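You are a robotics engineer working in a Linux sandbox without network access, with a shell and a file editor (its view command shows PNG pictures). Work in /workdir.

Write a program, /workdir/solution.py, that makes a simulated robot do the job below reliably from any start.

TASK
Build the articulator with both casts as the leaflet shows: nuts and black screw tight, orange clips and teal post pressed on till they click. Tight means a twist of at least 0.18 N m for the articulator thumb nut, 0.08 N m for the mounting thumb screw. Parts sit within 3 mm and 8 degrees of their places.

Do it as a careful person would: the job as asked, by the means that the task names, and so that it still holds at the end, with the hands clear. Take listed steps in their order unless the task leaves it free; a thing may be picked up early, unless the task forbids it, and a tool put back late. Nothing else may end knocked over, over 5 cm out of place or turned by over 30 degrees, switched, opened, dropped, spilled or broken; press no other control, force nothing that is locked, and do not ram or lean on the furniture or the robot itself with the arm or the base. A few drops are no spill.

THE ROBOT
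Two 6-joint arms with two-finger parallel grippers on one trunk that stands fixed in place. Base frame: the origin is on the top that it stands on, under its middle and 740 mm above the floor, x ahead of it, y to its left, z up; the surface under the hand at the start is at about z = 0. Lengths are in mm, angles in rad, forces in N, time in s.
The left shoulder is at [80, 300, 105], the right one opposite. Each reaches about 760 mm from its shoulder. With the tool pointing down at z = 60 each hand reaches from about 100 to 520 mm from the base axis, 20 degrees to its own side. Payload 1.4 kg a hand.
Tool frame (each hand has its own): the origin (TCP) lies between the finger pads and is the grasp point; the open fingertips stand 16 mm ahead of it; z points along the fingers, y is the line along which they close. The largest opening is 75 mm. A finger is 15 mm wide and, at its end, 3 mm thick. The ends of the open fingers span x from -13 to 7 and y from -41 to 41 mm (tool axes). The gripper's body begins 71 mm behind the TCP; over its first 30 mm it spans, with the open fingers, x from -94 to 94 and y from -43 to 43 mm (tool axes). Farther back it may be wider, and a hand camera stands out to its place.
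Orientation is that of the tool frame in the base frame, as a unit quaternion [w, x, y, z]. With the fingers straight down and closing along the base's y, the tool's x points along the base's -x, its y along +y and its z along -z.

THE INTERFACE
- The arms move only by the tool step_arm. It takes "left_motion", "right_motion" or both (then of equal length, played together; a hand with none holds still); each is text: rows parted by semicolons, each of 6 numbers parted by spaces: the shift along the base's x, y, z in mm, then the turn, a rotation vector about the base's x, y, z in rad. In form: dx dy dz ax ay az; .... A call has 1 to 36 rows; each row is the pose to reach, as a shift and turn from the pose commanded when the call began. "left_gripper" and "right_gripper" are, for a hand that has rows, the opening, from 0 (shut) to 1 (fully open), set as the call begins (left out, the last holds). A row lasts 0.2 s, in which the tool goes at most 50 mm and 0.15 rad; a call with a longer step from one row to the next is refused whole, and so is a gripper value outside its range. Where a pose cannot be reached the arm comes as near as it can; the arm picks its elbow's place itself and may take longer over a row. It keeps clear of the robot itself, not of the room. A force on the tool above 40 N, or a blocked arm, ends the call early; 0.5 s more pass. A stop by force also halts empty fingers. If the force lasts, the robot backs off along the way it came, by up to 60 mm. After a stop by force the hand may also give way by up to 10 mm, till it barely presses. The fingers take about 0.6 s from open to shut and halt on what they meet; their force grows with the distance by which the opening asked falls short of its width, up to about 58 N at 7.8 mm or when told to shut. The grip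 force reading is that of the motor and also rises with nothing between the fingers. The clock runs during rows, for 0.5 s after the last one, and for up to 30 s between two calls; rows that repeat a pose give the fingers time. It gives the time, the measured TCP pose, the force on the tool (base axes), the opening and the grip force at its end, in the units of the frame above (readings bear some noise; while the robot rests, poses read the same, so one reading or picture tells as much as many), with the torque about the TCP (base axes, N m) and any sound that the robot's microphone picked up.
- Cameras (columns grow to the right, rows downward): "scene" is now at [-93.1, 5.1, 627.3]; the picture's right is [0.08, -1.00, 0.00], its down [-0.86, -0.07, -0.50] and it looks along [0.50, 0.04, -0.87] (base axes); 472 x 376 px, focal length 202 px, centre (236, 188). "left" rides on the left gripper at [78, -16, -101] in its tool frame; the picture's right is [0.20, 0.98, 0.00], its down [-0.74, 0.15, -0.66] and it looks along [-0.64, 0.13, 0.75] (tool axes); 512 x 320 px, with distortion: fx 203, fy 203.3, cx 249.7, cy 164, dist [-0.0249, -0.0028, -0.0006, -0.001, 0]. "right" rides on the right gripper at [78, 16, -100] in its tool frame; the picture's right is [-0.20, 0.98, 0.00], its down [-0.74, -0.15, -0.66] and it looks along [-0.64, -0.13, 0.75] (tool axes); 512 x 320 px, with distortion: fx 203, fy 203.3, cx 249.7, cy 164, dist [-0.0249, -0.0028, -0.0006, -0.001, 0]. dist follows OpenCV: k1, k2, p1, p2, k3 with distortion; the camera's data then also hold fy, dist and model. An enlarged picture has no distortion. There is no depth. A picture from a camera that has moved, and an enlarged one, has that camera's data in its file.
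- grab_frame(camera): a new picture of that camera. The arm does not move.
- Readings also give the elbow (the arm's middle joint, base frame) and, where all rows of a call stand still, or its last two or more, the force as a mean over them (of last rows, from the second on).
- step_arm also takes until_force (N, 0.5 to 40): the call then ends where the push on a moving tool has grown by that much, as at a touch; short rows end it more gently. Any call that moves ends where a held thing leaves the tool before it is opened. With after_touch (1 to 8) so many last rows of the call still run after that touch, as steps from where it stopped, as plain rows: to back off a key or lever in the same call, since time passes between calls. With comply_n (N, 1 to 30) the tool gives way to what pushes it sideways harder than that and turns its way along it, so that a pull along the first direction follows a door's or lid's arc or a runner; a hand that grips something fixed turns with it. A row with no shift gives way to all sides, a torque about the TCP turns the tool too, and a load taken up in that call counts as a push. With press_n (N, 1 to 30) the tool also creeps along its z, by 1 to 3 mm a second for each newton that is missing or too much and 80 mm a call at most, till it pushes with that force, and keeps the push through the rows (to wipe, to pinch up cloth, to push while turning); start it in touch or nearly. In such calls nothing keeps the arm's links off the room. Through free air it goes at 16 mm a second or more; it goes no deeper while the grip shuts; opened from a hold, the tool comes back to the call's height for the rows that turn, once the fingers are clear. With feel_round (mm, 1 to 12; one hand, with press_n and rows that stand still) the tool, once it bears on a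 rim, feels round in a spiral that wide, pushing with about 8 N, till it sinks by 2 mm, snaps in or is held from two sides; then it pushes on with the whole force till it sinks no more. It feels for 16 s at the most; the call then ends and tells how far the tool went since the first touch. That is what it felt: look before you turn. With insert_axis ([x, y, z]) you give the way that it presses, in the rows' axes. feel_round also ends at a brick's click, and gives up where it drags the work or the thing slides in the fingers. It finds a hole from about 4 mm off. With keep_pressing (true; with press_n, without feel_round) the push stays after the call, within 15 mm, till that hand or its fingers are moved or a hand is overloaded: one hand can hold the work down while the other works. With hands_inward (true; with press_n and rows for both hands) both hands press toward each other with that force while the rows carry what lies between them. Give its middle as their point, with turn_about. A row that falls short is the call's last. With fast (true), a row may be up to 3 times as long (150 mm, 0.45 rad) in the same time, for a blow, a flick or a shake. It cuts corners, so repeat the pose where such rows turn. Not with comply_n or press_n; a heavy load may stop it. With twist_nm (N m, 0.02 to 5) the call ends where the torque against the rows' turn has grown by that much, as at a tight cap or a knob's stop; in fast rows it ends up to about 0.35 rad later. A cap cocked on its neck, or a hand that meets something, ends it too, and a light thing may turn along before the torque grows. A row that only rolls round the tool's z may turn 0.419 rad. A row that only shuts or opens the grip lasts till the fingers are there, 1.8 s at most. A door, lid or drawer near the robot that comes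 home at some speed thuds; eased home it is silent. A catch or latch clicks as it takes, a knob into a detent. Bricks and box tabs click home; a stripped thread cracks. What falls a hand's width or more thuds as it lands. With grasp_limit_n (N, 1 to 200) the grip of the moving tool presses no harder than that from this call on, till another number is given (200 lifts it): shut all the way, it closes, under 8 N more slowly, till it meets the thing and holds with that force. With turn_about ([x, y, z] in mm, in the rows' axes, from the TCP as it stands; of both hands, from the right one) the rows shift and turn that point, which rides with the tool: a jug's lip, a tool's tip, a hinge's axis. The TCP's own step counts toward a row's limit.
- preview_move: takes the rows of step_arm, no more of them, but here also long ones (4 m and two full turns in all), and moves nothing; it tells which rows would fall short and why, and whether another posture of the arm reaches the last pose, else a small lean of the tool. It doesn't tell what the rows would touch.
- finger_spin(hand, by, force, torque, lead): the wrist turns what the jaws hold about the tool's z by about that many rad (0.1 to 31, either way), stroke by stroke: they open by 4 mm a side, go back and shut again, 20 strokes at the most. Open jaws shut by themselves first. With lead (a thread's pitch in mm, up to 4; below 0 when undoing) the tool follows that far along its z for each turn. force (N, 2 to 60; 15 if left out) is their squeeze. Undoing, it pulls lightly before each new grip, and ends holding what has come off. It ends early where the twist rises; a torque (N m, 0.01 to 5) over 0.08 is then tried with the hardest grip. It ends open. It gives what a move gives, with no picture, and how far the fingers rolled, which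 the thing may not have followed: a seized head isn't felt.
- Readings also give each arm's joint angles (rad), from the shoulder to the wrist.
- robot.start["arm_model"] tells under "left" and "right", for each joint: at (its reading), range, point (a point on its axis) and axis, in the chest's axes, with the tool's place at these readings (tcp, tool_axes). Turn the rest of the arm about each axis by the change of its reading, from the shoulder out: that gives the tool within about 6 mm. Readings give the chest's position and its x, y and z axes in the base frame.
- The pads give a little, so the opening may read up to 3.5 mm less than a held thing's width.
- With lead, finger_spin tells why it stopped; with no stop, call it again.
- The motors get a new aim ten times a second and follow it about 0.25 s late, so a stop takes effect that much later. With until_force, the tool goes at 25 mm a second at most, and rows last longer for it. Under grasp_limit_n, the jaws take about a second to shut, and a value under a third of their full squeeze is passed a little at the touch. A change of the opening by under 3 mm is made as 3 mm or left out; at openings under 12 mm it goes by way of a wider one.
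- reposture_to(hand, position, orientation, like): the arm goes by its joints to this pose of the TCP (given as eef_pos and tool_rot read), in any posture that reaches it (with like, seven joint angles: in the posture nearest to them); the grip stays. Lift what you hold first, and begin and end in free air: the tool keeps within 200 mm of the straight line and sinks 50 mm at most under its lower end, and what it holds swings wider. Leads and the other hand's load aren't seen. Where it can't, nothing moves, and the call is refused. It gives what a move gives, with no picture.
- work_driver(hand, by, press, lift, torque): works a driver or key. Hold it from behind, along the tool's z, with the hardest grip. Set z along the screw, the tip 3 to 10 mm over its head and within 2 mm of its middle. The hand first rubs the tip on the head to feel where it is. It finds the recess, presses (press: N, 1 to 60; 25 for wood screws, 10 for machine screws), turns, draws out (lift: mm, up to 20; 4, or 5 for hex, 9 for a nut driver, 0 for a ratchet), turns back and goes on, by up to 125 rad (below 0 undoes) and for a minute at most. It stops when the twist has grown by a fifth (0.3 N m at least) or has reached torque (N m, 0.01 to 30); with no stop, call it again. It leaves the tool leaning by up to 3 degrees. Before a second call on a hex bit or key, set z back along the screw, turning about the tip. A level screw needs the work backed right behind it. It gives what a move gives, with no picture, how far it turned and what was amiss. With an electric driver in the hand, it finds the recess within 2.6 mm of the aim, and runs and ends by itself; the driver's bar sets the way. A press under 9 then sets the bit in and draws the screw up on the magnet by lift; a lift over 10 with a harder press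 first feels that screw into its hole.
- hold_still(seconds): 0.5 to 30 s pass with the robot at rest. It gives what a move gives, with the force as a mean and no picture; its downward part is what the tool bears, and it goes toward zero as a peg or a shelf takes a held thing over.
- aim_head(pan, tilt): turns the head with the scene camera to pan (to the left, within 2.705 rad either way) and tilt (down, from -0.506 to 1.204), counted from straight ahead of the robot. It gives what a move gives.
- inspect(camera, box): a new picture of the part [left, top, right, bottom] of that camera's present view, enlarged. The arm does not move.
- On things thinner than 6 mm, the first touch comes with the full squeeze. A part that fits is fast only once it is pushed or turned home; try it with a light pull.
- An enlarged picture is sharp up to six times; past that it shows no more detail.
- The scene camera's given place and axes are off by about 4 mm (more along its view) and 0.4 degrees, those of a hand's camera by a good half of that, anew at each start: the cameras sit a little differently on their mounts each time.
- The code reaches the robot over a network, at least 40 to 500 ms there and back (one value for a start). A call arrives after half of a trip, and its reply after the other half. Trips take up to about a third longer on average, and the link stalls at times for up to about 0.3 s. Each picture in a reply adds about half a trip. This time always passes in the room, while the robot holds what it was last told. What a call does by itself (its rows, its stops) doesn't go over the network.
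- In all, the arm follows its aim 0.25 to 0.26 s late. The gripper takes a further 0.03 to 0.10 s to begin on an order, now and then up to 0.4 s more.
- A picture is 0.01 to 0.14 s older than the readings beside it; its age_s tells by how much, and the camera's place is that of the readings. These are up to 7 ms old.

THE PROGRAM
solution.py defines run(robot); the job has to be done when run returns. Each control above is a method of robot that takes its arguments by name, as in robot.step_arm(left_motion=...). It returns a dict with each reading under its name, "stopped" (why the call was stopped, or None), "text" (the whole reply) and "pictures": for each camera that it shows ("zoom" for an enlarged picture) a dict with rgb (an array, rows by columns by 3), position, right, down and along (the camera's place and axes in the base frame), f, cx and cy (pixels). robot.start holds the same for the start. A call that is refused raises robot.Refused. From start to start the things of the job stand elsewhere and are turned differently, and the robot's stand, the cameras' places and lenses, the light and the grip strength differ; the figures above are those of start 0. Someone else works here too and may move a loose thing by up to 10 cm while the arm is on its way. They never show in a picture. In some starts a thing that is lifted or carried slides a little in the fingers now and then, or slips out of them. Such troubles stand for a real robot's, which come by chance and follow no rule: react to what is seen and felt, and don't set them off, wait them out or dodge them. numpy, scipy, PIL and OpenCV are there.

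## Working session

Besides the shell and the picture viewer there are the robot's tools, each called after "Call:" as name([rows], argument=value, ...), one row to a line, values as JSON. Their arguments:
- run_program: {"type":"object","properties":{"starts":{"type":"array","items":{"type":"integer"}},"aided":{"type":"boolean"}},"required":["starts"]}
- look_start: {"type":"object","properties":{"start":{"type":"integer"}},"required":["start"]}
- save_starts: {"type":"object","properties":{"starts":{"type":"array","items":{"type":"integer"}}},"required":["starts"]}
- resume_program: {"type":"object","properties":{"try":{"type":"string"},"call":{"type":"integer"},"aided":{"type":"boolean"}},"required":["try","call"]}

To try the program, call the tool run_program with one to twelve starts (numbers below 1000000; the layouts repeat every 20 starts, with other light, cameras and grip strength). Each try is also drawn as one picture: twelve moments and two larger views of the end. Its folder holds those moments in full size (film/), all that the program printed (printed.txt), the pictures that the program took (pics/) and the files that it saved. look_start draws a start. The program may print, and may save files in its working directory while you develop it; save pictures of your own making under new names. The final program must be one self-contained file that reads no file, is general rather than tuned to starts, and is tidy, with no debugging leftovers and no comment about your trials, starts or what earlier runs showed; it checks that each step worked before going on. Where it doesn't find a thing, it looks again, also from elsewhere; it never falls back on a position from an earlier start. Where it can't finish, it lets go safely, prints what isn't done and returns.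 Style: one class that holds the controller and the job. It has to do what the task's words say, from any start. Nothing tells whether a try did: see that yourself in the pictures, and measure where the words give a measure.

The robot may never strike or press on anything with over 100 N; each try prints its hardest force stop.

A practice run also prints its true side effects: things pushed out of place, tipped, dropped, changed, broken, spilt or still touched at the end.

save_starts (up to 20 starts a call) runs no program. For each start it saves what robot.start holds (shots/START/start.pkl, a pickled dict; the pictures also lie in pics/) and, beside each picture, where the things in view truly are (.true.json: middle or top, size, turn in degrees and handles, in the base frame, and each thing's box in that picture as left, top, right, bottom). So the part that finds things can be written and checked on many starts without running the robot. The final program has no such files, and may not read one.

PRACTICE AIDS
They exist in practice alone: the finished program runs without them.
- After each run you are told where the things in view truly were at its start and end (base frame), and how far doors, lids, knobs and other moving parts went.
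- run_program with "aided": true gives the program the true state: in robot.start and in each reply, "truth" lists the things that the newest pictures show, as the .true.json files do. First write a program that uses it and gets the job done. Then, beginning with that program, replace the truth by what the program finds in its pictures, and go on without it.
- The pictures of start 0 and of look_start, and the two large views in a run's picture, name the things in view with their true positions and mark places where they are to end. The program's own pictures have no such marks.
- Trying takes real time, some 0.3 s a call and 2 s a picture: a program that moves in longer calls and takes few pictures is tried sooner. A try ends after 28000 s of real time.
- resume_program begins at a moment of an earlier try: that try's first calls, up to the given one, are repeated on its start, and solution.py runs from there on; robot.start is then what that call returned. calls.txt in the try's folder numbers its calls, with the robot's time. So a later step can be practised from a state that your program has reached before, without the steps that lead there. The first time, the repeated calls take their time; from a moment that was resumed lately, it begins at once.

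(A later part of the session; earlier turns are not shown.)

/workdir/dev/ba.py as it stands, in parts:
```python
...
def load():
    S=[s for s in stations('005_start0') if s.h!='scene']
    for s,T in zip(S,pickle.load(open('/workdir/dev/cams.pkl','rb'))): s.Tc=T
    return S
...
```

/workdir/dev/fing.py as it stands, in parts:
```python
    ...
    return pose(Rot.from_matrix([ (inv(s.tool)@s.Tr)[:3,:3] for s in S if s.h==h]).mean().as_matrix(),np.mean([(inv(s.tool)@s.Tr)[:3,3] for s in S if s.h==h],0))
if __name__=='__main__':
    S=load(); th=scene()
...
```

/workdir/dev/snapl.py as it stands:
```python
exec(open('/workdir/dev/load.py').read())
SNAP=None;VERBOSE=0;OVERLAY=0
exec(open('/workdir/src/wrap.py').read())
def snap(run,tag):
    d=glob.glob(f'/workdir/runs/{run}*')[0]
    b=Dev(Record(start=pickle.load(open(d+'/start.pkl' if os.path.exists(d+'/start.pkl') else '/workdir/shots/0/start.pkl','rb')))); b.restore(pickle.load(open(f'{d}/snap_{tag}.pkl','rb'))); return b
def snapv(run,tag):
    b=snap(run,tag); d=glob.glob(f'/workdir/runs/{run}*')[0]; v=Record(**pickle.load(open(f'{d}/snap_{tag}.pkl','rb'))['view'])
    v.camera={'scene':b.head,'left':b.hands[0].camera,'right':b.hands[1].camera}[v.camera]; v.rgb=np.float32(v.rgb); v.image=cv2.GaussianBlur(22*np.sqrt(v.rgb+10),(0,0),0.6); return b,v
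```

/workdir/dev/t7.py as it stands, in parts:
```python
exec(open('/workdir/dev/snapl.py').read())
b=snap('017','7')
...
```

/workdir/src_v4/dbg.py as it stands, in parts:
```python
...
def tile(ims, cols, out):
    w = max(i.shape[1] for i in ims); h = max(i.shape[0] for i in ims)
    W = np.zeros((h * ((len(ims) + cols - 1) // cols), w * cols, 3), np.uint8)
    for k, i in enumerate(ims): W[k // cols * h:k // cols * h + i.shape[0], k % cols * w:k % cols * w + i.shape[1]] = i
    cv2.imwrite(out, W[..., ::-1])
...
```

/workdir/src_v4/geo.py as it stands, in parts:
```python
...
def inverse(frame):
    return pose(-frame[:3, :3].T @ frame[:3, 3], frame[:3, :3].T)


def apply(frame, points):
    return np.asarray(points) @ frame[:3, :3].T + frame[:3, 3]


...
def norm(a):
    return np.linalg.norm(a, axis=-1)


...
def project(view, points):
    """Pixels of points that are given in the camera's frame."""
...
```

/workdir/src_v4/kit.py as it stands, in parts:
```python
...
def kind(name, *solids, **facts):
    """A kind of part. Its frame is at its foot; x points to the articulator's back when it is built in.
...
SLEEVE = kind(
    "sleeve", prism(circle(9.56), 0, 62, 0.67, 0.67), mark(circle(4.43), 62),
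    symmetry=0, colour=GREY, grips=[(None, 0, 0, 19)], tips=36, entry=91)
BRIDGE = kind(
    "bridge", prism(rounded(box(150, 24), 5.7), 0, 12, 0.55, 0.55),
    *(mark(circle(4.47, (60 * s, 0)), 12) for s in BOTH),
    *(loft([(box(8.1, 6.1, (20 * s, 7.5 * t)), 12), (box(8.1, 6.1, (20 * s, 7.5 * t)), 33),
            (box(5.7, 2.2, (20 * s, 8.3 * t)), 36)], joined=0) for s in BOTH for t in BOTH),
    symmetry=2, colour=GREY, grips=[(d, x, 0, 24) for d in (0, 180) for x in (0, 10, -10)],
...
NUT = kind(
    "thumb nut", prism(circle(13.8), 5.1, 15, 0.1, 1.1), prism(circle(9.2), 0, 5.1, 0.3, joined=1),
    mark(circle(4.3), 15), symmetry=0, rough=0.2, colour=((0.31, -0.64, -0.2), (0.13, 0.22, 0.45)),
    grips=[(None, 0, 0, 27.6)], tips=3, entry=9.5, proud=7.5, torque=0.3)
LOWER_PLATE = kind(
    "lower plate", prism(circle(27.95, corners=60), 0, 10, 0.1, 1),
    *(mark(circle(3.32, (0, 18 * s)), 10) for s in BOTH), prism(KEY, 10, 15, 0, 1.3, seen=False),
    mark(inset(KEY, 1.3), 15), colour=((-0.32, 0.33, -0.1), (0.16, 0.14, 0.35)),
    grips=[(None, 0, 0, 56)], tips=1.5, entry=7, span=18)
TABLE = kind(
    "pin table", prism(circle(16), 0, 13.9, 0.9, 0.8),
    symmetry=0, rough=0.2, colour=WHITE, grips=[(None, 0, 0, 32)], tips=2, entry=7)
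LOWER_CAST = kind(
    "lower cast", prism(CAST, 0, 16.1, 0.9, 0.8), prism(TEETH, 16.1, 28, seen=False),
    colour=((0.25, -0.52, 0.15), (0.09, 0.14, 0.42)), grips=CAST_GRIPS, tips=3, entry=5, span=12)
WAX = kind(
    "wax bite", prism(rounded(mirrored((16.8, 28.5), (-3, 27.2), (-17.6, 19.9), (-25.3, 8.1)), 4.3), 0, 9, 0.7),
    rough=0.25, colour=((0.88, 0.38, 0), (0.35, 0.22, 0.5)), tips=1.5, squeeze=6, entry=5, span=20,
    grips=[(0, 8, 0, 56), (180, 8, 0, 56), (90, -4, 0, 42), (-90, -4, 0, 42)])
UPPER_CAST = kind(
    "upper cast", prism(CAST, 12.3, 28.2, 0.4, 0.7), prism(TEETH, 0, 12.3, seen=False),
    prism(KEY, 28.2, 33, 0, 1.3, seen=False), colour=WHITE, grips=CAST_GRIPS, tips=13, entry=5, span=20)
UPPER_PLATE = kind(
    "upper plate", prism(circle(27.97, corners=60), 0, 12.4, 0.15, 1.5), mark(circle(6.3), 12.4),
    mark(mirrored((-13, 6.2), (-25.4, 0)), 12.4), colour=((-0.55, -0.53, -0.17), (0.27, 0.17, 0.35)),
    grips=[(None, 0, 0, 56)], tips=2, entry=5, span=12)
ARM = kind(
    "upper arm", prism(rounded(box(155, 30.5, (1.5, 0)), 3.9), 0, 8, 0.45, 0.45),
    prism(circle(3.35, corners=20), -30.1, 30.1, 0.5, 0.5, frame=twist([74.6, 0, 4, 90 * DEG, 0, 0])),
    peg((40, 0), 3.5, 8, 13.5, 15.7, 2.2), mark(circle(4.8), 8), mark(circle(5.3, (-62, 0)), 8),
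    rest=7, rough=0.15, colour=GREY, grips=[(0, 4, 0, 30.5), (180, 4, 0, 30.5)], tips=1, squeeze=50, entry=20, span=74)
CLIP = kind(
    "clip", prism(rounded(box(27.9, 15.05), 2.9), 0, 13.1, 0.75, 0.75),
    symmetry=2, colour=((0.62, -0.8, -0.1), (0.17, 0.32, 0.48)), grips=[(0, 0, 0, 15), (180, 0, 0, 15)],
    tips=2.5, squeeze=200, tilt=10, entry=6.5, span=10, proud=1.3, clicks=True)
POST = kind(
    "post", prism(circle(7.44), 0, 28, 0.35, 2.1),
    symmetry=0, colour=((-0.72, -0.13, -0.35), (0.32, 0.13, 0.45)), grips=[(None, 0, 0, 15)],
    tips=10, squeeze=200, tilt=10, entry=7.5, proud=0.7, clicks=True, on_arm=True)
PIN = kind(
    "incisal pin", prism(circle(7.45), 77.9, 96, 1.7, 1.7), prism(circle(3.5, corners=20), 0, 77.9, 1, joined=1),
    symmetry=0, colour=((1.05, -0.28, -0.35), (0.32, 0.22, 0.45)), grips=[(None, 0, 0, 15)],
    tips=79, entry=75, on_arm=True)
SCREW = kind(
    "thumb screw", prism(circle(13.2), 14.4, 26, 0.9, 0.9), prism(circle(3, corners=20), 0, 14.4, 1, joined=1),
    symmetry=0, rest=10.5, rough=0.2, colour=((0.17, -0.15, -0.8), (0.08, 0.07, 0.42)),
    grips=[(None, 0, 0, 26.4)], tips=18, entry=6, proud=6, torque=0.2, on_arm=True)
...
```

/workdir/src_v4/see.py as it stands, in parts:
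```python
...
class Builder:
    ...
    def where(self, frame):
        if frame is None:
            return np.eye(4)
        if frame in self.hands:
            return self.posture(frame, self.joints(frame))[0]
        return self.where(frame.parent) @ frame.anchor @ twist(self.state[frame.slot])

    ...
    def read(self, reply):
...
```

Call:
run_program(starts=[0,1,2,3,4,5], aided=true)

```text
start 0: the program ran to its end; ended at 533 s after 248 calls; force stops 0; side effects: none; picture: runs/028_start0/film.png
truly, at the start (base frame, mm): column sleeve middle [286.0, 215.0, 39.0], turned -90.0 degrees; column sleeve middle [286.0, 265.0, 39.0], turned -90.0 degrees; hinge bridge middle [233.0, 315.0, 26.0], turned 0.0 degrees; pin table middle [266.0, -395.0, 14.0], turned -90.0 degrees; lower mounting plate middle [186.0, -220.0, 16.0], turned -90.0 degrees; lower study cast middle [184.0, -310.0, 22.0], turned -90.0 degrees; upper study cast middle [270.0, -315.0, 25.0], turned -90.0 degrees; upper mounting plate middle [274.0, -225.0, 14.0], turned -90.0 degrees; upper arm middle [236.0, 385.0, 23.0], turned -90.0 degrees; incisal pin middle [191.0, 460.0, 56.0], turned -90.0 degrees; articulator thumb nut middle [344.0, -240.0, 16.0], turned -90.0 degrees; hinge clip middle [231.0, 210.0, 15.0], turned -90.0 degrees; articulator thumb nut middle [344.0, -305.0, 16.0], turned -90.0 degrees; hinge clip middle [231.0, 262.0, 15.0], turned -90.0 degrees; rest post middle [176.0, 230.0, 22.0], turned -90.0 degrees; articulator leaflet middle [519.0, -239.0, 133.0], turned -93.0 degrees
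truly, at the end (base frame, mm): column sleeve middle [422.0, 400.0, 10.0], turned -120.0 degrees; column sleeve middle [288.0, 249.0, 39.0], turned -94.0 degrees; hinge bridge middle [233.0, 315.0, 26.0], turned 0.0 degrees; pin table middle [242.0, -233.0, 24.0], turned -35.0 degrees; lower mounting plate middle [222.0, -20.0, 36.0], turned -88.0 degrees; lower study cast middle [219.0, 13.0, 30.0], turned -70.0 degrees; wax bite middle [182.0, -398.0, 13.0], turned -90.0 degrees; upper study cast middle [270.0, -315.0, 25.0], turned -90.0 degrees; upper mounting plate middle [274.0, -225.0, 14.0], turned -90.0 degrees; upper arm middle [236.0, 385.0, 23.0], turned -90.0 degrees; articulator thumb nut middle [329.0, -78.0, 21.0], turned 18.0 degrees; hinge clip middle [231.0, 233.0, 16.0], turned -96.0 degrees; articulator thumb nut middle [357.0, 41.0, 16.0], turned -93.0 degrees; hinge clip middle [291.0, 139.0, 30.0], turned -86.0 degrees; mounting thumb screw middle [236.0, 460.0, 32.0], turned -90.0 degrees; rest post middle [217.0, 171.0, 22.0], turned -107.0 degrees
 157s] DROP thumb nut (5) [ 328. -107.   68.] [([329.0, -78.0, 21.0], 90), ([344.0, -305.0, 16.0], 0)]
[71 157s] grip thumb nut (4) right yaw 0 tilt 25 cost 3.7 2.3s take seat
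[81 175s] grasp True 27.2 tool miss [-0.91  0.04 -0.39] at [ 345.4 -302.7    8.1   -0.1   -0.3    0.7]
[87 188s] DROP thumb nut (4) [319.  29. 127.] [([329.0, -78.0, 21.0], 90), ([357.0, 41.0, 16.0], 180)]
[87 188s] grip thumb screw (17) left yaw 0 tilt 15 cost 2.1 1.7s take seat
[94 206s]   pic l 1220  [ 0.1 -0.1 -0.  -0.  -0.  -0. ] hol:100 inc16:88 thu17:52 lef:100  
[97 212s] grip clip (14) left yaw 0 tilt 15 cost 1.5 0.1s take seat
[107 227s] grasp True 14.0 tool miss [-0.28  0.1   0.55] at [228.4 211.6   8.    0.2   0.1 179.9]
[113 237s] DROP clip (14) [263. 166.  89.] [([231.0, 233.0, 16.0], 90), ([291.0, 139.0, 30.0], 90)]
[113 237s] no grip lower cast (8) 0.4s
[113 237s] grip lower cast (8) right yaw -60 tilt 0 cost 4.8 0.4s take 
[124 258s] grasp True 57.8 tool miss [-0.57 -0.6  -0.85] at [ 187.6 -309.1    8.1   -0.1   -0.1    0.6]
[131 271s] DROP lower cast (8) [226.  11.  77.] [([219.0, 13.0, 30.0], 18), ([270.0, -315.0, 25.0], 0)]
[131 271s] grip sleeve (1) left yaw -15 tilt 15 cost 1.7 1.8s take seat
[142 296s] grasp True 18.4 tool miss [ 0.02  0.05 -0.99] at [283.7 217.1   7.9   0.1   0.    2.6]
[148 305s] DROP sleeve (1) [287. 198.  69.] [([422.0, 400.0, 10.0], 90), ([286.0, 265.0, 39.0], 0)]
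[148 305s] grip sleeve (2) left yaw -15 tilt 15 cost 1.2 1.3s take seat
[158 322s] grasp True 18.4 tool miss [ 0.21 -0.03 -0.59] at [283.5 267.2   7.9   0.3  -0.1   2.8]
[165 333s] DROP sleeve (2) [286. 252.  45.] [([422.0, 400.0, 10.0], 90), ([288.0, 249.0, 39.0], 0)]
[165 333s] grip pin table (7) right yaw -30 tilt 15 cost 4.9 2.3s take seat
[176 357s] grasp True 31.0 tool miss [-0.05  0.08 -0.47] at [ 267.5 -394.     8.1   -0.2   -0.2    0.3]
[183 370s] DROP pin table (7) [ 257. -245.   55.] [([242.0, -233.0, 24.0], 44)]
[183 370s] grip lower plate (6) right yaw 90 tilt 15 cost 5.5 1.3s take seat
[194 389s] grasp True 54.9 tool miss [-0.12 -0.6  -1.95] at [ 185.6 -218.3    8.    -0.6    0.     0.5]
[201 402s] DROP lower plate (6) [219.  -9.  46.] [([222.0, -20.0, 36.0], 61), ([274.0, -225.0, 14.0], 0)]
[201 402s] grip post (15) left yaw 0 tilt 10 cost 0.9 0.3s take seat
[213 430s] grasp True 13.7 tool miss [-0.04  0.05 -1.29] at [174.1 231.9   7.9   0.2  -0.3   0.9]
[220 441s] DROP post (15) [216. 174.  60.] [([217.0, 171.0, 22.0], 0)]
real clock 04:15:18
real time 445 cpu 47

start 1: the program ran to its end; ended at 514 s after 256 calls; force stops 0; side effects: none; picture: runs/028_start1/film.png
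truly, at the start (base frame, mm): column sleeve middle [286.0, 215.0, 39.0], turned -90.0 degrees; column sleeve middle [286.0, 265.0, 39.0], turned -90.0 degrees; hinge bridge middle [233.0, 315.0, 26.0], turned 0.0 degrees; pin table middle [266.0, -395.0, 14.0], turned -90.0 degrees; lower mounting plate middle [186.0, -220.0, 16.0], turned -90.0 degrees; lower study cast middle [184.0, -310.0, 22.0], turned -90.0 degrees; upper study cast middle [270.0, -315.0, 25.0], turned -90.0 degrees; upper mounting plate middle [274.0, -225.0, 14.0], turned -90.0 degrees; upper arm middle [236.0, 385.0, 23.0], turned -90.0 degrees; incisal pin middle [191.0, 460.0, 56.0], turned -90.0 degrees; articulator thumb nut middle [344.0, -240.0, 16.0], turned -90.0 degrees; hinge clip middle [231.0, 210.0, 15.0], turned -90.0 degrees; articulator thumb nut middle [344.0, -305.0, 16.0], turned -90.0 degrees; hinge clip middle [231.0, 262.0, 15.0], turned -90.0 degrees; jaw leaflet middle [551.0, 255.0, 133.0], turned -90.0 degrees; articulator leaflet middle [546.0, -225.0, 133.0], turned -82.0 degrees
truly, at the end (base frame, mm): column sleeve middle [286.0, 215.0, 39.0], turned -90.0 degrees; column sleeve middle [287.0, 265.0, 39.0], turned -87.0 degrees; hinge bridge middle [266.0, 81.0, 34.0], turned -51.0 degrees; pin table middle [240.0, -256.0, 14.0], turned 94.0 degrees; lower mounting plate middle [186.0, -220.0, 16.0], turned -90.0 degrees; lower study cast middle [184.0, -310.0, 22.0], turned -90.0 degrees; wax bite middle [204.0, -154.0, 13.0], turned -90.0 degrees; upper study cast middle [270.0, -315.0, 25.0], turned -90.0 degrees; upper mounting plate middle [249.0, -44.0, 14.0], turned -90.0 degrees; upper arm middle [240.0, 173.0, 28.0], turned 73.0 degrees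; incisal pin middle [155.0, 122.0, 13.0], turned 119.0 degrees; articulator thumb nut middle [335.0, -170.0, 16.0], turned -83.0 degrees; hinge clip middle [231.0, 210.0, 15.0], turned -90.0 degrees; articulator thumb nut middle [344.0, -305.0, 16.0], turned -90.0 degrees; hinge clip middle [289.0, 149.0, 29.0], turned -92.0 degrees; mounting thumb screw middle [235.0, 329.0, 21.0], turned -106.0 degrees
], 90)]
[105 215s] grip upper arm (12) left yaw 0 tilt 10 cost 2.6 0.1s take seat
[116 231s] grasp True 30.0 tool miss [-0.59  0.08 -0.5 ] at [238.5 385.   15.2   0.2   0.2   0.1]
[122 241s] DROP upper arm (12) [239. 200. 130.] [([240.0, 173.0, 28.0], 118)]
[122 241s] grip pin table (7) right yaw -30 tilt 15 cost 4.9 2.0s take seat
[133 263s] grasp True 30.9 tool miss [-0.13  0.03  0.01] at [ 269.2 -395.8    8.    -0.    -0.1   -0.8]
[140 274s] DROP pin table (7) [ 263. -298.   46.] [([241.0, -255.0, 14.0], 180)]
[140 274s] grip post (15) left yaw 15 tilt 15 cost 1.3 0.8s take seat
[151 294s] grasp True 13.5 tool miss [0.59 0.25 0.4 ] at [180.5 230.5   7.9   0.4  -0.2  -0.3]
[158 306s] DROP post (15) [241. 143.  85.] [([238.0, 142.0, 60.0], 0)]
[158 306s] grip upper plate (11) right yaw 45 tilt 15 cost 2.0 2.1s take seat
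[165 326s]   pic r 203  [-0.4 -0.4 -0.3  0.2 -0.1 -0. ] mat:90 bas:49 sle1:38 sle2:46 thu5:83 low6:70 upp11:77 rig:100  
[170 330s] grasp True 54.9 tool miss [ 0.05  0.31 -0.13] at [ 278.4 -224.8    7.7   -0.     0.2   -0.1]
[177 342s] DROP upper plate (11) [254. -45.  64.] [([186.0, -220.0, 16.0], 0), ([249.0, -44.0, 14.0], 0)]
[177 342s] grip thumb screw (17) left yaw 0 tilt 15 cost 2.1 1.5s take seat
[188 362s] grasp True 25.8 tool miss [-0.78 -0.83  0.06] at [240.9 460.8  18.6  -0.2  -0.4   0.5]
[195 372s]   pic l 424  [-0.1  0.  -0.1 -0.   0.   0. ] mat:100 bas:17 sle1:93 sle2:98 cli13:95 lef:100  
[195 372s] DROP thumb screw (17) [239. 330.  55.] [([235.0, 329.0, 21.0], 0)]
[195 372s] grip incisal pin (16) left yaw 45 tilt 25 cost 2.1 0.8s take seat
[205 389s] grasp True 14.1 tool miss [-0.88 -1.33 -0.9 ] at [196.3 460.9   7.9  -0.6   0.2   0.4]
[211 400s] DROP incisal pin (16) [183. 161.  94.] [([240.0, -256.0, 14.0], 180), ([155.0, 122.0, 13.0], 96)]
[211 400s] grip sleeve (2) left yaw -15 tilt 20 cost 1.5 1.4s take seat
[216 411s]   pic l 203  [ 0.  -0.  -0.2  0.  -0.1  0.1] mat:95 bas:36 sle1:92 sle2:100 upp10:39 cli13:100 lef:100  
[216 411s] REFIT base False mat:95 bas:39 sle1:92 sle2:100 upp10:39 cli13:100 lef:100 [240.17  85.26   8.07  -0.02  -0.02  -0.06]
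[221 416s] grasp True 18.3 tool miss [-1.48  0.58 -2.52] at [290.5 265.4   7.9   0.2  -0.    2.4]
[222 419s] step_arm {'stopped': 'stopped in row 7 (left hand): the held thing left the tool; the commanded pose is now the measured one'}
[228 426s] DROP sleeve (2) [295. 249.  91.] [([286.0, 215.0, 39.0], 0), ([287.0, 265.0, 39.0], 0)]
real clock 04:15:08
real time 424 cpu 53

start 2: the program ran to its end; ended at 570 s after 238 calls; force stops 0; side effects: none; picture: runs/028_start2/film.png
truly, at the start (base frame, mm): column sleeve middle [286.0, 215.0, 39.0], turned -90.0 degrees; column sleeve middle [286.0, 265.0, 39.0], turned -90.0 degrees; hinge bridge middle [233.0, 315.0, 26.0], turned 0.0 degrees; pin table middle [266.0, -395.0, 14.0], turned -90.0 degrees; lower mounting plate middle [186.0, -220.0, 16.0], turned -90.0 degrees; lower study cast middle [184.0, -310.0, 22.0], turned -90.0 degrees; upper study cast middle [270.0, -315.0, 25.0], turned -90.0 degrees; upper mounting plate middle [274.0, -225.0, 14.0], turned -90.0 degrees; upper arm middle [236.0, 385.0, 23.0], turned -90.0 degrees; incisal pin middle [191.0, 460.0, 56.0], turned -90.0 degrees; articulator thumb nut middle [344.0, -240.0, 16.0], turned -90.0 degrees; hinge clip middle [231.0, 210.0, 15.0], turned -90.0 degrees; articulator thumb nut middle [344.0, -305.0, 16.0], turned -90.0 degrees; hinge clip middle [231.0, 262.0, 15.0], turned -90.0 degrees; rest post middle [176.0, 230.0, 22.0], turned -90.0 degrees; jaw leaflet middle [551.0, 255.0, 133.0], turned -90.0 degrees
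truly, at the end (base frame, mm): column sleeve middle [286.0, 214.0, 39.0], turned -89.0 degrees; column sleeve middle [286.0, 265.0, 39.0], turned -87.0 degrees; hinge bridge middle [289.0, 149.0, 41.0], turned -65.0 degrees; pin table middle [254.0, -271.0, 14.0], turned -63.0 degrees; lower mounting plate middle [186.0, -220.0, 16.0], turned -90.0 degrees; lower study cast middle [184.0, -310.0, 22.0], turned -90.0 degrees; wax bite middle [182.0, -398.0, 13.0], turned -90.0 degrees; upper study cast middle [244.0, -11.0, 25.0], turned -92.0 degrees; upper mounting plate middle [260.0, -129.0, 14.0], turned -91.0 degrees; upper arm middle [234.0, 236.0, 16.0], turned -86.0 degrees; articulator thumb nut middle [351.0, 26.0, 16.0], turned -117.0 degrees; hinge clip middle [272.0, 172.0, 16.0], turned -29.0 degrees; articulator thumb nut middle [360.0, -80.0, 16.0], turned -72.0 degrees; hinge clip middle [257.0, 204.0, 15.0], turned -82.0 degrees; mounting thumb screw middle [233.0, 151.0, 21.0], turned -176.0 degrees; rest post middle [175.0, 209.0, 22.0], turned -89.0 degrees
t 2.4 0.1s take seat
[83 202s] grasp True 14.0 tool miss [-0.9  -0.12 -1.49] at [228.1 216.4   8.   -0.2   1.   -0.1]
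[90 215s] DROP clip (13) [262. 159.  71.] [([272.0, 172.0, 16.0], 90), ([231.0, 262.0, 15.0], 0)]
[90 215s] grip thumb screw (17) left yaw 60 tilt 15 cost 1.7 1.7s take seat
[100 235s] grasp True 25.6 tool miss [ 1.65  2.76 -0.77] at [233.2 465.8  18.4   0.3  -0.1  -0.3]
[107 252s] DROP thumb screw (17) [231. 160.  98.] [([233.0, 151.0, 21.0], 0)]
[107 252s] grip thumb nut (4) right yaw 15 tilt 25 cost 3.8 2.5s take seat
[119 284s] grasp True 25.9 tool miss [-0.25 -0.   -2.66] at [ 342.3 -233.6    8.1    0.    -0.1    0.6]
[122 293s] step_arm {'heard': 'thud'}
[125 297s] DROP thumb nut (4) [321.  30. 126.] [([351.0, 26.0, 16.0], 180), ([344.0, -305.0, 16.0], 0)]
[125 297s] grip upper cast (10) right yaw 60 tilt 15 cost 2.2 0.3s take seat
[135 316s] grasp True 57.2 tool miss [-0.73 -0.06 -1.13] at [ 271.3 -309.2    8.    -0.1   -0.1    0.3]
[142 330s] DROP upper cast (10) [242.  -7.  55.] [([184.0, -310.0, 22.0], 0), ([244.0, -11.0, 25.0], 0)]
[142 330s] grip thumb nut (5) right yaw 0 tilt 15 cost 2.0 1.5s take seat
[152 352s] grasp True 27.0 tool miss [-0.1   0.04 -1.25] at [ 342.6 -298.9    8.1   -0.    -0.3   -0.3]
[159 366s] DROP thumb nut (5) [320. -87.  84.] [([351.0, 26.0, 16.0], 180), ([360.0, -80.0, 16.0], 180)]
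[159 366s] no grip lower cast (8) 0.4s
[159 366s] no grip lower cast (8) 0.4s
[159 366s] grip upper arm (12) left yaw 0 tilt 10 cost 4.2 0.1s take seat
[170 391s] grasp True 29.9 tool miss [ 0.35  0.03 -0.67] at [231.  391.1  15.2   0.3   0.    0.2]
[177 404s]   pic l 438  [ 0.2  0.   0.1 -0.  -0.  -0. ] bas:54 sle1:94 sle2:48 bri3:93 cli14:90 lef:100  
[177 404s] DROP upper arm (12) [230. 276.  89.] [([234.0, 237.0, 16.0], 0)]
[177 404s] grip clip (14) left yaw 0 tilt 5 cost 11.9 0.1s take seat
[179 411s]   pic l 203  [ 0.2 -0.1 -0.   0.   0.  -0. ] mat:98 bas:82 hol:95 sle1:80 sle2:43 bri3:87 cli14:96 pos15:11 lef:97  
[187 421s] grasp True 14.0 tool miss [0.48 0.35 4.09] at [229.  266.3   8.    1.    0.   -1. ]
[194 434s] DROP clip (14) [252. 220.  86.] [([272.0, 172.0, 16.0], 90), ([257.0, 204.0, 15.0], 0)]
[194 434s] grip bridge (3) left yaw 0 tilt 5 cost 13.2 0.2s take seat
[204 451s] grasp True 23.8 tool miss [ 0.19 -0.08 -0.79] at [230.3 321.7   8.   -0.1   0.    0.1]
[207 462s] step_arm {'heard': 'thud'}
[210 466s] DROP bridge (3) [286. 156. 129.] [([289.0, 149.0, 41.0], 1)]
real clock 04:16:09
real time 496 cpu 45

start 3: the program ran to its end; ended at 600 s after 258 calls; force stops 0; side effects: none; picture: runs/028_start3/film.png
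truly, at the start (base frame, mm): column sleeve middle [286.0, 215.0, 39.0], turned -90.0 degrees; column sleeve middle [286.0, 265.0, 39.0], turned -90.0 degrees; hinge bridge middle [233.0, 315.0, 26.0], turned 0.0 degrees; pin table middle [266.0, -395.0, 14.0], turned -90.0 degrees; lower mounting plate middle [186.0, -220.0, 16.0], turned -90.0 degrees; lower study cast middle [184.0, -310.0, 22.0], turned -90.0 degrees; upper study cast middle [270.0, -315.0, 25.0], turned -90.0 degrees; upper mounting plate middle [274.0, -225.0, 14.0], turned -90.0 degrees; upper arm middle [236.0, 385.0, 23.0], turned -90.0 degrees; incisal pin middle [191.0, 460.0, 56.0], turned -90.0 degrees; articulator thumb nut middle [344.0, -240.0, 16.0], turned -90.0 degrees; hinge clip middle [231.0, 210.0, 15.0], turned -90.0 degrees; articulator thumb nut middle [344.0, -305.0, 16.0], turned -90.0 degrees; hinge clip middle [231.0, 262.0, 15.0], turned -90.0 degrees; rest post middle [176.0, 230.0, 22.0], turned -90.0 degrees; jaw leaflet middle [551.0, 255.0, 133.0], turned -90.0 degrees
truly, at the end (base frame, mm): column sleeve middle [286.0, 215.0, 39.0], turned -90.0 degrees; column sleeve middle [433.0, 206.0, 10.0], turned -21.0 degrees; hinge bridge middle [233.0, 315.0, 26.0], turned 0.0 degrees; pin table middle [266.0, -395.0, 14.0], turned -90.0 degrees; lower mounting plate middle [220.0, -12.0, 16.0], turned -90.0 degrees; lower study cast middle [184.0, -310.0, 22.0], turned -90.0 degrees; wax bite middle [200.0, -180.0, 13.0], turned -89.0 degrees; upper study cast middle [270.0, -315.0, 25.0], turned -90.0 degrees; upper mounting plate middle [258.0, -112.0, 14.0], turned -90.0 degrees; upper arm middle [240.0, 291.0, 33.0], turned -74.0 degrees; incisal pin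 middle [165.0, 194.0, 26.0], turned 135.0 degrees; articulator thumb nut middle [344.0, -240.0, 16.0], turned -90.0 degrees; hinge clip middle [229.0, 169.0, 16.0], turned 38.0 degrees; articulator thumb nut middle [327.0, -292.0, 16.0], turned 45.0 degrees; hinge clip middle [248.0, 201.0, 16.0], turned -41.0 degrees; mounting thumb screw middle [190.0, 200.0, 18.0], turned 73.0 degrees
w -15 tilt 15 cost 1.2 1.5s take seat
[137 312s]   pic l 697  [-0.  -0.1 -0.2 -0.  -0.  -0. ] mat:89 sle1:92 sle2:87 bri3:21  
[137 312s] grasp True 18.5 tool miss [-1.05  0.35  4.99] at [285.3 265.4   8.6   0.9   3.7   2.1]
[144 325s]   pic l 417  [-0. -0.  0. -0. -0.  0.] mat:100 bas:95 sle1:100 bri3:36 lef:100  
[144 325s] DROP sleeve (2) [291. 233.  83.] [([286.0, 215.0, 39.0], 0), ([433.0, 206.0, 10.0], 90)]
[144 325s] grip clip (13) left yaw 0 tilt 15 cost 1.8 0.1s take seat
[146 334s]   pic l 203  [-0.2 -0.4 -0.4  0.1 -0.2  0.1] mat:98 bas:92 hol:100 sle1:79 bri3:47 cli13:100 pos15:83 lef:100  
[149 337s]   pic l 203  [-0.  -0.2 -0.2 -0.   0.  -0.1] mat:100 bas:92 hol:100 sle1:71 bri3:39 cli13:96 pos15:91 lef:100  
[153 343s]   pic l 203  [-0.2 -0.4 -0.4  0.1 -0.2 -0. ] mat:97 bas:89 bri3:42 cli13:94 pos15:86  
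[154 343s] grasp True 14.1 tool miss [-0.52 -0.11 -0.49] at [230.3 208.9   8.   -0.2   0.   -1.2]
[160 356s]   pic l 203  [ 0.  -0.   0.6 -0.   0.2  0. ] mat:100 bas:81 sle1:97 bri3:44 lef:97  
[161 356s]   pic l 417  [-0.1  0.  -0.1 -0.   0.  -0. ] mat:100 bas:90 sle1:100 bri3:7 lef:100  
[161 356s] DROP clip (13) [263. 155.  81.] [([229.0, 169.0, 16.0], 90), ([250.0, 231.0, 16.0], 90)]
[161 356s] grip post (15) left yaw 0 tilt 10 cost 1.0 0.8s take seat
[171 372s] grasp True 13.6 tool miss [-0.05 -0.01  0.01] at [175.7 230.9   7.9   0.   -0.6   0.5]
[178 385s]   pic l 447  [-0.  -0.   0.1  0.  -0.  -0. ] mat:100 bas:88 sle1:96 bri3:34 lef:100  
[178 385s] DROP post (15) [194. 203.  46.] []
[178 385s] grip incisal pin (16) left yaw 45 tilt 25 cost 1.8 0.8s take seat
[188 404s] grasp True 14.0 tool miss [-0.26 -0.44  0.47] at [190.  460.3   7.8  -0.2   0.1   0.4]
[194 420s] DROP incisal pin (16) [181. 215.  79.] [([266.0, -395.0, 14.0], 0), ([165.0, 194.0, 27.0], 104)]
[194 420s] grip thumb nut (5) right yaw 0 tilt 15 cost 2.0 1.4s take seat
[206 449s] grasp True 27.0 tool miss [ 0.52 -0.   -2.43] at [ 344.4 -304.9    8.1    0.1   -0.3   -0.5]
[213 462s] DROP thumb nut (5) [ 340. -258.   44.] [([344.0, -240.0, 16.0], 0), ([327.0, -292.0, 16.0], 180)]
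[213 462s] grip thumb screw (17) left yaw 60 tilt 15 cost 1.8 1.8s take seat
[224 488s] grasp True 25.7 tool miss [ 0.55  0.76 -0.21] at [235.2 460.1  18.5   0.2  -0.1   0.6]
[231 503s] DROP thumb screw (17) [239. 284.  65.] [([190.0, 200.0, 18.0], 51)]
[241 545s]   pic l 203  [-0.2 -0.1 -0.   0.  -0.  -0. ] mat:98 bas:68 hol:100 sle1:92 bri3:47 lef:100  
real clock 04:16:18
real time 505 cpu 45

start 4: the program ran to its end; ended at 453 s after 215 calls; force stops 0; side effects: none; picture: runs/028_start4/film.png
truly, at the start (base frame, mm): column sleeve middle [286.0, 215.0, 39.0], turned -90.0 degrees; column sleeve middle [286.0, 265.0, 39.0], turned -90.0 degrees; hinge bridge middle [233.0, 315.0, 26.0], turned 0.0 degrees; pin table middle [266.0, -395.0, 14.0], turned -90.0 degrees; lower mounting plate middle [186.0, -220.0, 16.0], turned -90.0 degrees; lower study cast middle [184.0, -310.0, 22.0], turned -90.0 degrees; upper study cast middle [270.0, -315.0, 25.0], turned -90.0 degrees; upper mounting plate middle [274.0, -225.0, 14.0], turned -90.0 degrees; upper arm middle [236.0, 385.0, 23.0], turned -90.0 degrees; incisal pin middle [191.0, 460.0, 56.0], turned -90.0 degrees; articulator thumb nut middle [344.0, -240.0, 16.0], turned -90.0 degrees; hinge clip middle [231.0, 210.0, 15.0], turned -90.0 degrees; articulator thumb nut middle [344.0, -305.0, 16.0], turned -90.0 degrees; hinge clip middle [231.0, 262.0, 15.0], turned -90.0 degrees; rest post middle [176.0, 230.0, 22.0], turned -90.0 degrees; articulator leaflet middle [530.0, -228.0, 133.0], turned -98.0 degrees
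truly, at the end (base frame, mm): column sleeve middle [291.0, 174.0, 39.0], turned -97.0 degrees; column sleeve middle [286.0, 266.0, 39.0], turned -89.0 degrees; hinge bridge middle [253.0, 254.0, 40.0], turned -34.0 degrees; pin table middle [263.0, -271.0, 14.0], turned -64.0 degrees; lower mounting plate middle [218.0, -32.0, 16.0], turned -90.0 degrees; lower study cast middle [184.0, -310.0, 22.0], turned -90.0 degrees; wax bite middle [182.0, -398.0, 13.0], turned -90.0 degrees; upper study cast middle [263.0, -241.0, 37.0], turned -93.0 degrees; upper mounting plate middle [274.0, -225.0, 14.0], turned -90.0 degrees; upper arm middle [236.0, 385.0, 23.0], turned -90.0 degrees; articulator thumb nut middle [344.0, -240.0, 16.0], turned -90.0 degrees; hinge clip middle [256.0, 165.0, 15.0], turned -90.0 degrees; articulator thumb nut middle [344.0, -305.0, 16.0], turned -90.0 degrees; hinge clip middle [231.0, 258.0, 15.0], turned -85.0 degrees; mounting thumb screw middle [236.0, 460.0, 32.0], turned -90.0 degrees; rest post middle [205.0, 189.0, 22.0], turned -108.0 degrees
60 tilt 15 cost 2.2 0.3s take seat
[106 215s]   pic r 727  [-0.  0. -0.  0.  0.  0.] thu5:97 upp10:95 upp11:25 rig:99  
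[110 220s] grasp True 57.2 tool miss [-1.09 -0.86 -2.39] at [ 273.8 -310.3    8.1   -0.    -0.3    0.5]
[116 230s]   pic r 203  [-0.3  0.1  0.2 -0.1 -0.   0. ] mat:98 bas:93 thu4:73 thu5:85 low6:63 upp11:13 rig:93  
[117 230s]   pic r 417  [-0.   0.1 -0.   0.  -0.  -0. ] mat:100 thu4:95 thu5:100 low6:75 upp11:15 rig:100  
[117 230s] DROP upper cast (10) [ 267. -240.   47.] [([184.0, -310.0, 22.0], 0), ([259.0, -240.0, 37.0], 1)]
[117 230s] grip clip (14) left yaw 1 tilt 5 cost 8.1 0.1s take seat
[120 246s]   pic l 203  [ 0.  -0.2 -0.   0.1  0.  -0.1] mat:88 bas:82 sle2:42 upp12:91 cli13:85 cli14:66 pos15:100 inc16:14 lef:95  
[123 249s]   pic l 203  [ 0.6  0.3 -0.3 -0.   0.2  0.2] mat:81 bas:75 sle2:47 upp12:93 cli13:93 cli14:46 pos15:100 inc16:27 lef:83  
[124 249s]   pic l 1163  [-0.  0. -0.  0.  0.  0.] cli14:49 lef:99  
[127 255s] grip clip (13) left yaw 0 tilt 15 cost 1.7 0.1s take seat
[137 268s] grasp True 14.0 tool miss [ 0.14  0.06 -1.63] at [228.3 216.    8.   -0.2   0.4 179.7]
[144 279s] DROP clip (13) [253. 170.  67.] [([256.0, 165.0, 15.0], 0), ([230.0, 258.0, 15.0], 2)]
[144 279s] grip lower plate (6) right yaw 90 tilt 15 cost 5.6 1.2s take seat
[148 296s]   pic r 203  [-0.   0.1 -0.3  0.1 -0.1  0. ] mat:100 bas:81 thu4:89 low6:70 low8:100 upp11:22 rig:100  
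[151 299s]   pic r 203  [-0.   0.3  0.2  0.2  0.2 -0.1] bas:100 thu4:72 low6:72 low8:100 upp11:32 rig:100  
[155 304s]   pic r 203  [-0.   0.1 -0.3  0.2  0.  -0.1] bas:100 thu4:57 low6:79 low8:100 upp11:31  
[156 304s] grasp True 54.8 tool miss [ 0.03 -1.58 -2.03] at [ 186.4 -215.5    7.8   -0.5    0.     0.5]
[163 316s] DROP lower plate (6) [217. -27.  43.] [([218.0, -32.0, 16.0], 0), ([274.0, -225.0, 14.0], 0)]
[163 316s] grip upper plate (11) right yaw 46 tilt 15 cost 2.0 2.2s take seat
[165 324s]   pic r 203  [-0.2 -0.   0.4 -0.1 -0.1 -0.1] mat:87 bas:85 sle2:41 thu4:68 thu5:97 upp11:16 upp12:44 rig:95  
[166 324s]   pic r 805  [ 0.  0.  0. -0. -0. -0.] thu4:81 upp11:28 rig:97  
[169 330s] grip post (15) left yaw 15 tilt 10 cost 1.2 0.8s take seat
[173 346s]   pic l 203  [-0.1 -0.2  0.   0.1 -0.  -0.1] mat:75 bas:84 sle2:52 upp12:97 pos15:100 inc16:54 lef:93  
[181 353s] grasp True 13.6 tool miss [-0.04  0.06  0.29] at [173.1 235.2   7.9   0.3  -0.1  -0.3]
[188 365s] DROP post (15) [202. 193.  51.] [([205.0, 189.0, 22.0], 0)]
real clock 04:14:21
real time 377 cpu 44

start 5: the program ran to its end; ended at 592 s after 243 calls; force stops 0; side effects: none; picture: runs/028_start5/film.png
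truly, at the start (base frame, mm): column sleeve middle [286.0, 215.0, 39.0], turned -90.0 degrees; column sleeve middle [286.0, 265.0, 39.0], turned -90.0 degrees; hinge bridge middle [233.0, 315.0, 26.0], turned 0.0 degrees; pin table middle [266.0, -395.0, 14.0], turned -90.0 degrees; lower mounting plate middle [186.0, -220.0, 16.0], turned -90.0 degrees; lower study cast middle [184.0, -310.0, 22.0], turned -90.0 degrees; upper study cast middle [270.0, -315.0, 25.0], turned -90.0 degrees; upper mounting plate middle [274.0, -225.0, 14.0], turned -90.0 degrees; upper arm middle [236.0, 385.0, 23.0], turned -90.0 degrees; incisal pin middle [191.0, 460.0, 56.0], turned -90.0 degrees; articulator thumb nut middle [344.0, -240.0, 16.0], turned -90.0 degrees; hinge clip middle [231.0, 210.0, 15.0], turned -90.0 degrees; articulator thumb nut middle [344.0, -305.0, 16.0], turned -90.0 degrees; hinge clip middle [231.0, 262.0, 15.0], turned -90.0 degrees; articulator leaflet middle [518.0, -258.0, 133.0], turned -87.0 degrees; jaw leaflet middle [551.0, 255.0, 133.0], turned -90.0 degrees
truly, at the end (base frame, mm): column sleeve middle [257.0, 214.0, 17.0], turned 65.0 degrees; column sleeve middle [286.0, 265.0, 39.0], turned -89.0 degrees; hinge bridge middle [233.0, 315.0, 26.0], turned 0.0 degrees; pin table middle [235.0, -202.0, 14.0], turned -55.0 degrees; lower mounting plate middle [197.0, -225.0, 16.0], turned -78.0 degrees; lower study cast middle [213.0, -90.0, 22.0], turned -78.0 degrees; wax bite middle [182.0, -398.0, 13.0], turned -90.0 degrees; upper study cast middle [247.0, -31.0, 25.0], turned -87.0 degrees; upper mounting plate middle [262.0, -152.0, 14.0], turned -90.0 degrees; upper arm middle [227.0, 161.0, 27.0], turned -116.0 degrees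; articulator thumb nut middle [331.0, -173.0, 16.0], turned -92.0 degrees; hinge clip middle [257.0, 238.0, 15.0], turned -93.0 degrees; articulator thumb nut middle [344.0, -305.0, 16.0], turned -90.0 degrees; hinge clip middle [268.0, 175.0, 15.0], turned 41.0 degrees; mounting thumb screw middle [236.0, 460.0, 32.0], turned -90.0 degrees; rest post middle [203.0, 226.0, 16.0], turned 154.0 degrees
  7.8   -0.6    0.1    0.6]
[90 212s] DROP upper plate (11) [ 261. -151.   43.] [([186.0, -220.0, 16.0], 0), ([262.0, -152.0, 14.0], 0)]
[90 212s] grip post (15) left yaw 15 tilt 10 cost 1.2 0.8s take seat
[97 234s]   pic l 203  [ 0.1 -0.5 -0.3  0.  -0.2  0.2] mat:90 bas:75 sle2:61 bri3:85 cli14:100 pos15:96 inc16:44 lef:97  
[101 240s]   pic l 203  [ 0.1 -0.2 -0.2  0.   0.   0. ] mat:94 bas:77 bri3:83 cli13:100 pos15:88 inc16:53  
[102 240s] grasp True 13.5 tool miss [-0.15 -0.04 -1.34] at [173.2 232.5   7.9   0.2  -0.1   0. ]
[108 253s]   pic l 203  [ 0.2 -0.2 -0.1  0.   0.   0.1] mat:96 bas:80 sle1:93 sle2:86 bri3:70 cli13:0 cli14:82 inc16:76 lef:95 LOST ['clip (13)'] 
[109 253s] DROP post (15) [193. 203.  46.] [([203.0, 226.0, 16.0], 90)]
[109 253s] grip pin table (7) right yaw -15 tilt 15 cost 4.8 2.2s take seat
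[120 278s] grasp True 31.4 tool miss [-0.68  0.19 -1.39] at [ 266.5 -393.3    8.    -0.3    0.     0.8]
[127 292s] DROP pin table (7) [ 230. -202.   46.] [([230.0, -203.0, 14.0], 0)]
[127 292s] grip lower plate (6) right yaw 90 tilt 15 cost 5.6 1.3s take seat
[136 314s] grasp False 65.0 tool miss [-11.63   1.73   7.42] at [ 185.3 -218.7    8.    -0.    -0.     0.3]
[139 320s] grip sleeve (1) left yaw -15 tilt 20 cost 1.9 2.2s take seat
[152 350s] grasp True 18.5 tool miss [-0.87  0.32 -0.62] at [283.4 217.1   8.   -0.1   0.4   2.5]
[155 358s] step_arm {'heard': 'thud'}
[158 362s] DROP sleeve (1) [290. 178. 131.] [([257.0, 214.0, 18.0], 90), ([286.0, 265.0, 39.0], 0)]
[158 362s] grip upper cast (10) right yaw 60 tilt 15 cost 2.1 0.3s take seat
[170 388s] grasp True 57.4 tool miss [-0.71 -0.01 -1.98] at [ 271.8 -313.5    8.    -0.2    0.     0.3]
[177 402s] DROP upper cast (10) [245. -35.  50.] [([184.0, -310.0, 22.0], 0), ([247.0, -31.0, 25.0], 0)]
[177 402s] grip clip (14) left yaw 0 tilt 0 cost 11.6 0.1s take seat
[189 431s] grasp True 14.2 tool miss [0.89 0.04 0.11] at [228.1 263.8   8.    0.2   0.3 179.7]
[195 442s] DROP clip (14) [260. 200.  70.] [([257.0, 238.0, 15.0], 0), ([268.0, 175.0, 15.0], 180)]
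[195 442s] grip lower cast (8) right yaw 90 tilt 25 cost 12.0 0.4s take seat
[202 466s]   pic r 203  [-0.5 -0.  -0.3  0.2 -0.1 -0.2] mat:79 bas:60 bri3:64 thu4:91 low6:82 low8:95 wax9:41 rig:100  
[207 472s] grasp True 53.5 tool miss [ 0.12  0.48 -0.58] at [ 184.7 -309.7    8.3   -0.3    0.1    0.1]
[214 486s] DROP lower cast (8) [205. -96.  46.] [([213.0, -90.0, 22.0], 0), ([247.0, -31.0, 25.0], 0)]
real clock 04:16:15
real time 501 cpu 44
```

```bash
cd /workdir && cat > dev/drops.py <<'EOF'
import glob,re,ast,numpy as np,sys
rows=[]
for d in sorted(glob.glob(f'runs/{sys.argv[1]}_*')):
    for l in open(d+'/printed.txt'):
        m=re.match(r'\[(\d+) .*DROP (.*?) \[(.*?)\] (.*)',l)
        if m:
            at=np.array(m[3].split(),float); tr=ast.literal_eval(m[4])
            rows.append((re.sub(r' \(.*','',m[2]),d[-1],m[1],at,tr))
for k,s,n,at,tr in sorted(rows,key=lambda r:(r[0],r[3][2])):
    tr=sorted(tr,key=lambda t:np.hypot(*(np.array(t[0][:2])-at[:2])))
    print(k[:11].ljust(11),s,n.rjust(3),at.astype(int),' '.join(f'{int(np.hypot(*(np.array(t[0][:2])-at[:2])))}mm z{int(t[0][2])} t{t[1]};' for t in tr))
EOF
python3 dev/drops.py 028
```

```text
bridge      4  53 [249 259  88] 9mm z37 t9;
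bridge      1 105 [301 129 129] 59mm z34 t90;
bridge      2 210 [286 156 129] 7mm z41 t1;
clip        4 144 [253 170  67] 5mm z15 t0; 90mm z15 t2;
clip        5 195 [260 200  70] 26mm z15 t180; 38mm z15 t0;
clip        2  90 [262 159  71] 16mm z16 t90; 107mm z15 t0;
clip        3 161 [263 155  81] 36mm z16 t90; 77mm z16 t90;
clip        2 194 [252 220  86] 16mm z15 t0; 52mm z16 t90;
clip        3  73 [257 214  86] 17mm z16 t90; 26mm z15 t0;
clip        0 113 [263 166  89] 38mm z30 t90; 74mm z16 t90;
clip        0  53 [274 156 125] 24mm z30 t90; 69mm z15 t0;
clip        1  70 [291 152 132] 1mm z29 t0; 83mm z15 t0;
incisal pin 3 194 [181 215  79] 26mm z27 t104; 615mm z14 t0;
incisal pin 1 211 [183 161  94] 48mm z13 t96; 420mm z14 t180;
lower cast  5 214 [205 -96  46] 10mm z22 t0; 77mm z25 t0;
lower cast  0 131 [226  11  77] 7mm z30 t18; 328mm z25 t0;
lower plate 4 163 [217 -27  43] 5mm z16 t0; 206mm z14 t0;
lower plate 3  54 [221 -11  45] 1mm z16 t0; 220mm z14 t0;
lower plate 0 201 [219  -9  46] 11mm z36 t61; 222mm z14 t0;
pin table   1 140 [ 263 -298   46] 48mm z14 t180;
pin table   5 127 [ 230 -202   46] 1mm z14 t0;
pin table   0 183 [ 257 -245   55] 19mm z24 t44;
pin table   2  54 [ 253 -266   60] 5mm z14 t0;
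pin table   4 100 [ 264 -267   60] 4mm z14 t0;
post        3 178 [194 203  46] 
post        5 109 [193 203  46] 25mm z16 t90;
post        4 188 [202 193  51] 5mm z22 t0;
post        0 220 [216 174  60] 3mm z22 t0;
post        1 158 [241 143  85] 3mm z60 t0;
sleeve      0 165 [286 252  45] 3mm z39 t0; 200mm z10 t90;
sleeve      0 148 [287 198  69] 67mm z39 t0; 242mm z10 t90;
sleeve      3 144 [291 233  83] 18mm z39 t0; 144mm z10 t90;
sleeve      1 228 [295 249  91] 17mm z39 t0; 35mm z39 t0;
sleeve      4  69 [288 180 127] 6mm z39 t0; 86mm z39 t1;
sleeve      5 158 [290 178 131] 48mm z18 t90; 87mm z39 t0;
thumb nut   1  53 [ 338 -172   43] 3mm z16 t0; 133mm z16 t0;
thumb nut   3 213 [ 340 -258   44] 18mm z16 t0; 36mm z16 t180;
thumb nut   5  54 [ 329 -170   44] 3mm z16 t0; 135mm z16 t0;
thumb nut   0  71 [ 328 -107   68] 29mm z21 t90; 198mm z16 t0;
thumb nut   2 159 [320 -87  84] 40mm z16 t180; 117mm z16 t180;
thumb nut   2 125 [321  30 126] 30mm z16 t180; 335mm z16 t0;
thumb nut   0  87 [319  29 127] 39mm z16 t180; 107mm z21 t90;
thumb screw 1 195 [239 330  55] 4mm z21 t0;
thumb screw 3 231 [239 284  65] 97mm z18 t51;
thumb screw 2 107 [231 160  98] 9mm z21 t0;
upper arm   3 127 [240 294  87] 13mm z32 t90;
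upper arm   2 177 [230 276  89] 39mm z16 t0;
upper arm   1 122 [239 200 130] 27mm z28 t118;
upper arm   5  71 [232 136 133] 25mm z27 t9;
upper cast  4 117 [ 267 -240   47] 8mm z37 t1; 108mm z22 t0;
upper cast  5 177 [245 -35  50] 4mm z25 t0; 281mm z22 t0;
upper cast  2 142 [242  -7  55] 4mm z25 t0; 308mm z22 t0;
upper plate 3  92 [ 260 -115   43] 3mm z14 t0; 110mm z16 t0;
upper plate 5  90 [ 261 -151   43] 1mm z14 t0; 101mm z16 t0;
upper plate 2  71 [ 258 -125   45] 4mm z14 t0; 119mm z16 t0;
upper plate 1 177 [254 -45  64] 5mm z14 t0; 187mm z16 t0;
wax bite    1  88 [ 213 -158   55] 9mm z13 t0;
wax bite    3 109 [ 205 -183   59] 5mm z13 t0;
```

```bash
cd /workdir && cat dev/load.py dev/mont.py; cat > dev/dropview.py <<'EOF'
exec(open('/workdir/dev/snapl.py').read())
import sys
NAMES={SLEEVE:'sleeve',BRIDGE:'bridge',NUT:'nut',LOWER_PLATE:'lower mounting',TABLE:'pin table',LOWER_CAST:'lower study',WAX:'wax',UPPER_CAST:'upper study',UPPER_PLATE:'upper mounting',ARM:'upper arm',CLIP:'clip',POST:'post',PIN:'incisal',SCREW:'screw'} if 0 else dict(zip([k.name for k in (SLEEVE,BRIDGE,NUT,LOWER_PLATE,TABLE,LOWER_CAST,WAX,UPPER_CAST,UPPER_PLATE,ARM,CLIP,POST,PIN,SCREW)],'sleeve,bridge,thumb nut,lower mounting,pin table,lower study,wax,upper study,upper mounting,upper arm,clip,post,incisal,screw'.split(',')))
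def truth(run,tag):
    d=glob.glob(f'/workdir/runs/{run}*')[0]; T=pickle.load(open(f'{d}/snap_{tag}.pkl','rb'))['truth']
    return T['things'] if isinstance(T,dict) else T
def crop(b,v,p,half=45,size=250):
    q=apply(inverse(b.where(v.camera)),p); u=project(v,q); s=half*v.focal[0]/q[2]
    M=np.array([[size/2/s,0,size/2-u[0]*size/2/s],[0,size/2/s,size/2-u[1]*size/2/s]])
    return cv2.warpAffine(np.uint8(v.rgb),M,(size,size),flags=cv2.INTER_CUBIC)
if __name__=='__main__' and len(sys.argv)>1:
    ims=[]
    for f in sorted(glob.glob('/workdir/runs/028_*/snap_z*.pkl'),key=lambda f:int(f.split('snap_z')[1].split('_')[0])):
        run=f.split('/')[3]; tag=f.split('snap_')[1][:-4]; i=int(tag[1:].split('_')[0])
        if str(i) not in sys.argv[1].split(','): continue
        b,v=snapv(run,tag); part=b.parts[i]; h=b.where(v.camera.parent)
        ts=[t for t in truth(run,tag) if NAMES[part.kind.name] in t['name']]
        if not ts: continue
        t=min(ts,key=lambda t:norm(np.array(t['centre'][:2])-h[:2,3]))
        im=crop(b,v,np.array(t['centre']),max(25,max(t['size'])*.65)); cv2.putText(im,f"{run[-1]} {tag} t{t['tilt']}",(3,14),0,.5,(255,255,0),1); ims.append(im)
    tile(ims,6,'/tmp/m.png')
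EOF
python3 dev/dropview.py 3,4,6,12,13,14,16
```

```text
import pickle,sys,time,os,json,glob
exec(''.join(open(f'/workdir/src/{n}.py').read() for n in('geo','kit','see','act','dbg') if os.path.exists(f'/workdir/src/{n}.py')))
import sys
from PIL import Image, ImageDraw
# usage: mont.py out cols scale files...
out=sys.argv[1]; cols=int(sys.argv[2]); sc=float(sys.argv[3]); fs=sys.argv[4:]
ims=[Image.open(f).convert('RGB') for f in fs]
ims=[i.resize((int(i.width*sc),int(i.height*sc)),Image.LANCZOS) for i in ims]
w=max(i.width for i in ims); h=max(i.height for i in ims)
W=Image.new('RGB',(w*cols,h*((len(ims)+cols-1)//cols)))
for k,(i,f) in enumerate(zip(ims,fs)):
    d=ImageDraw.Draw(i); d.rectangle([0,0,120,12],fill=(0,0,0)); d.text((1,1),f.split('/')[-1][:-4],fill=(255,255,0))
    W.paste(i,((k%cols)*w,(k//cols)*h))
W.save(out)
```

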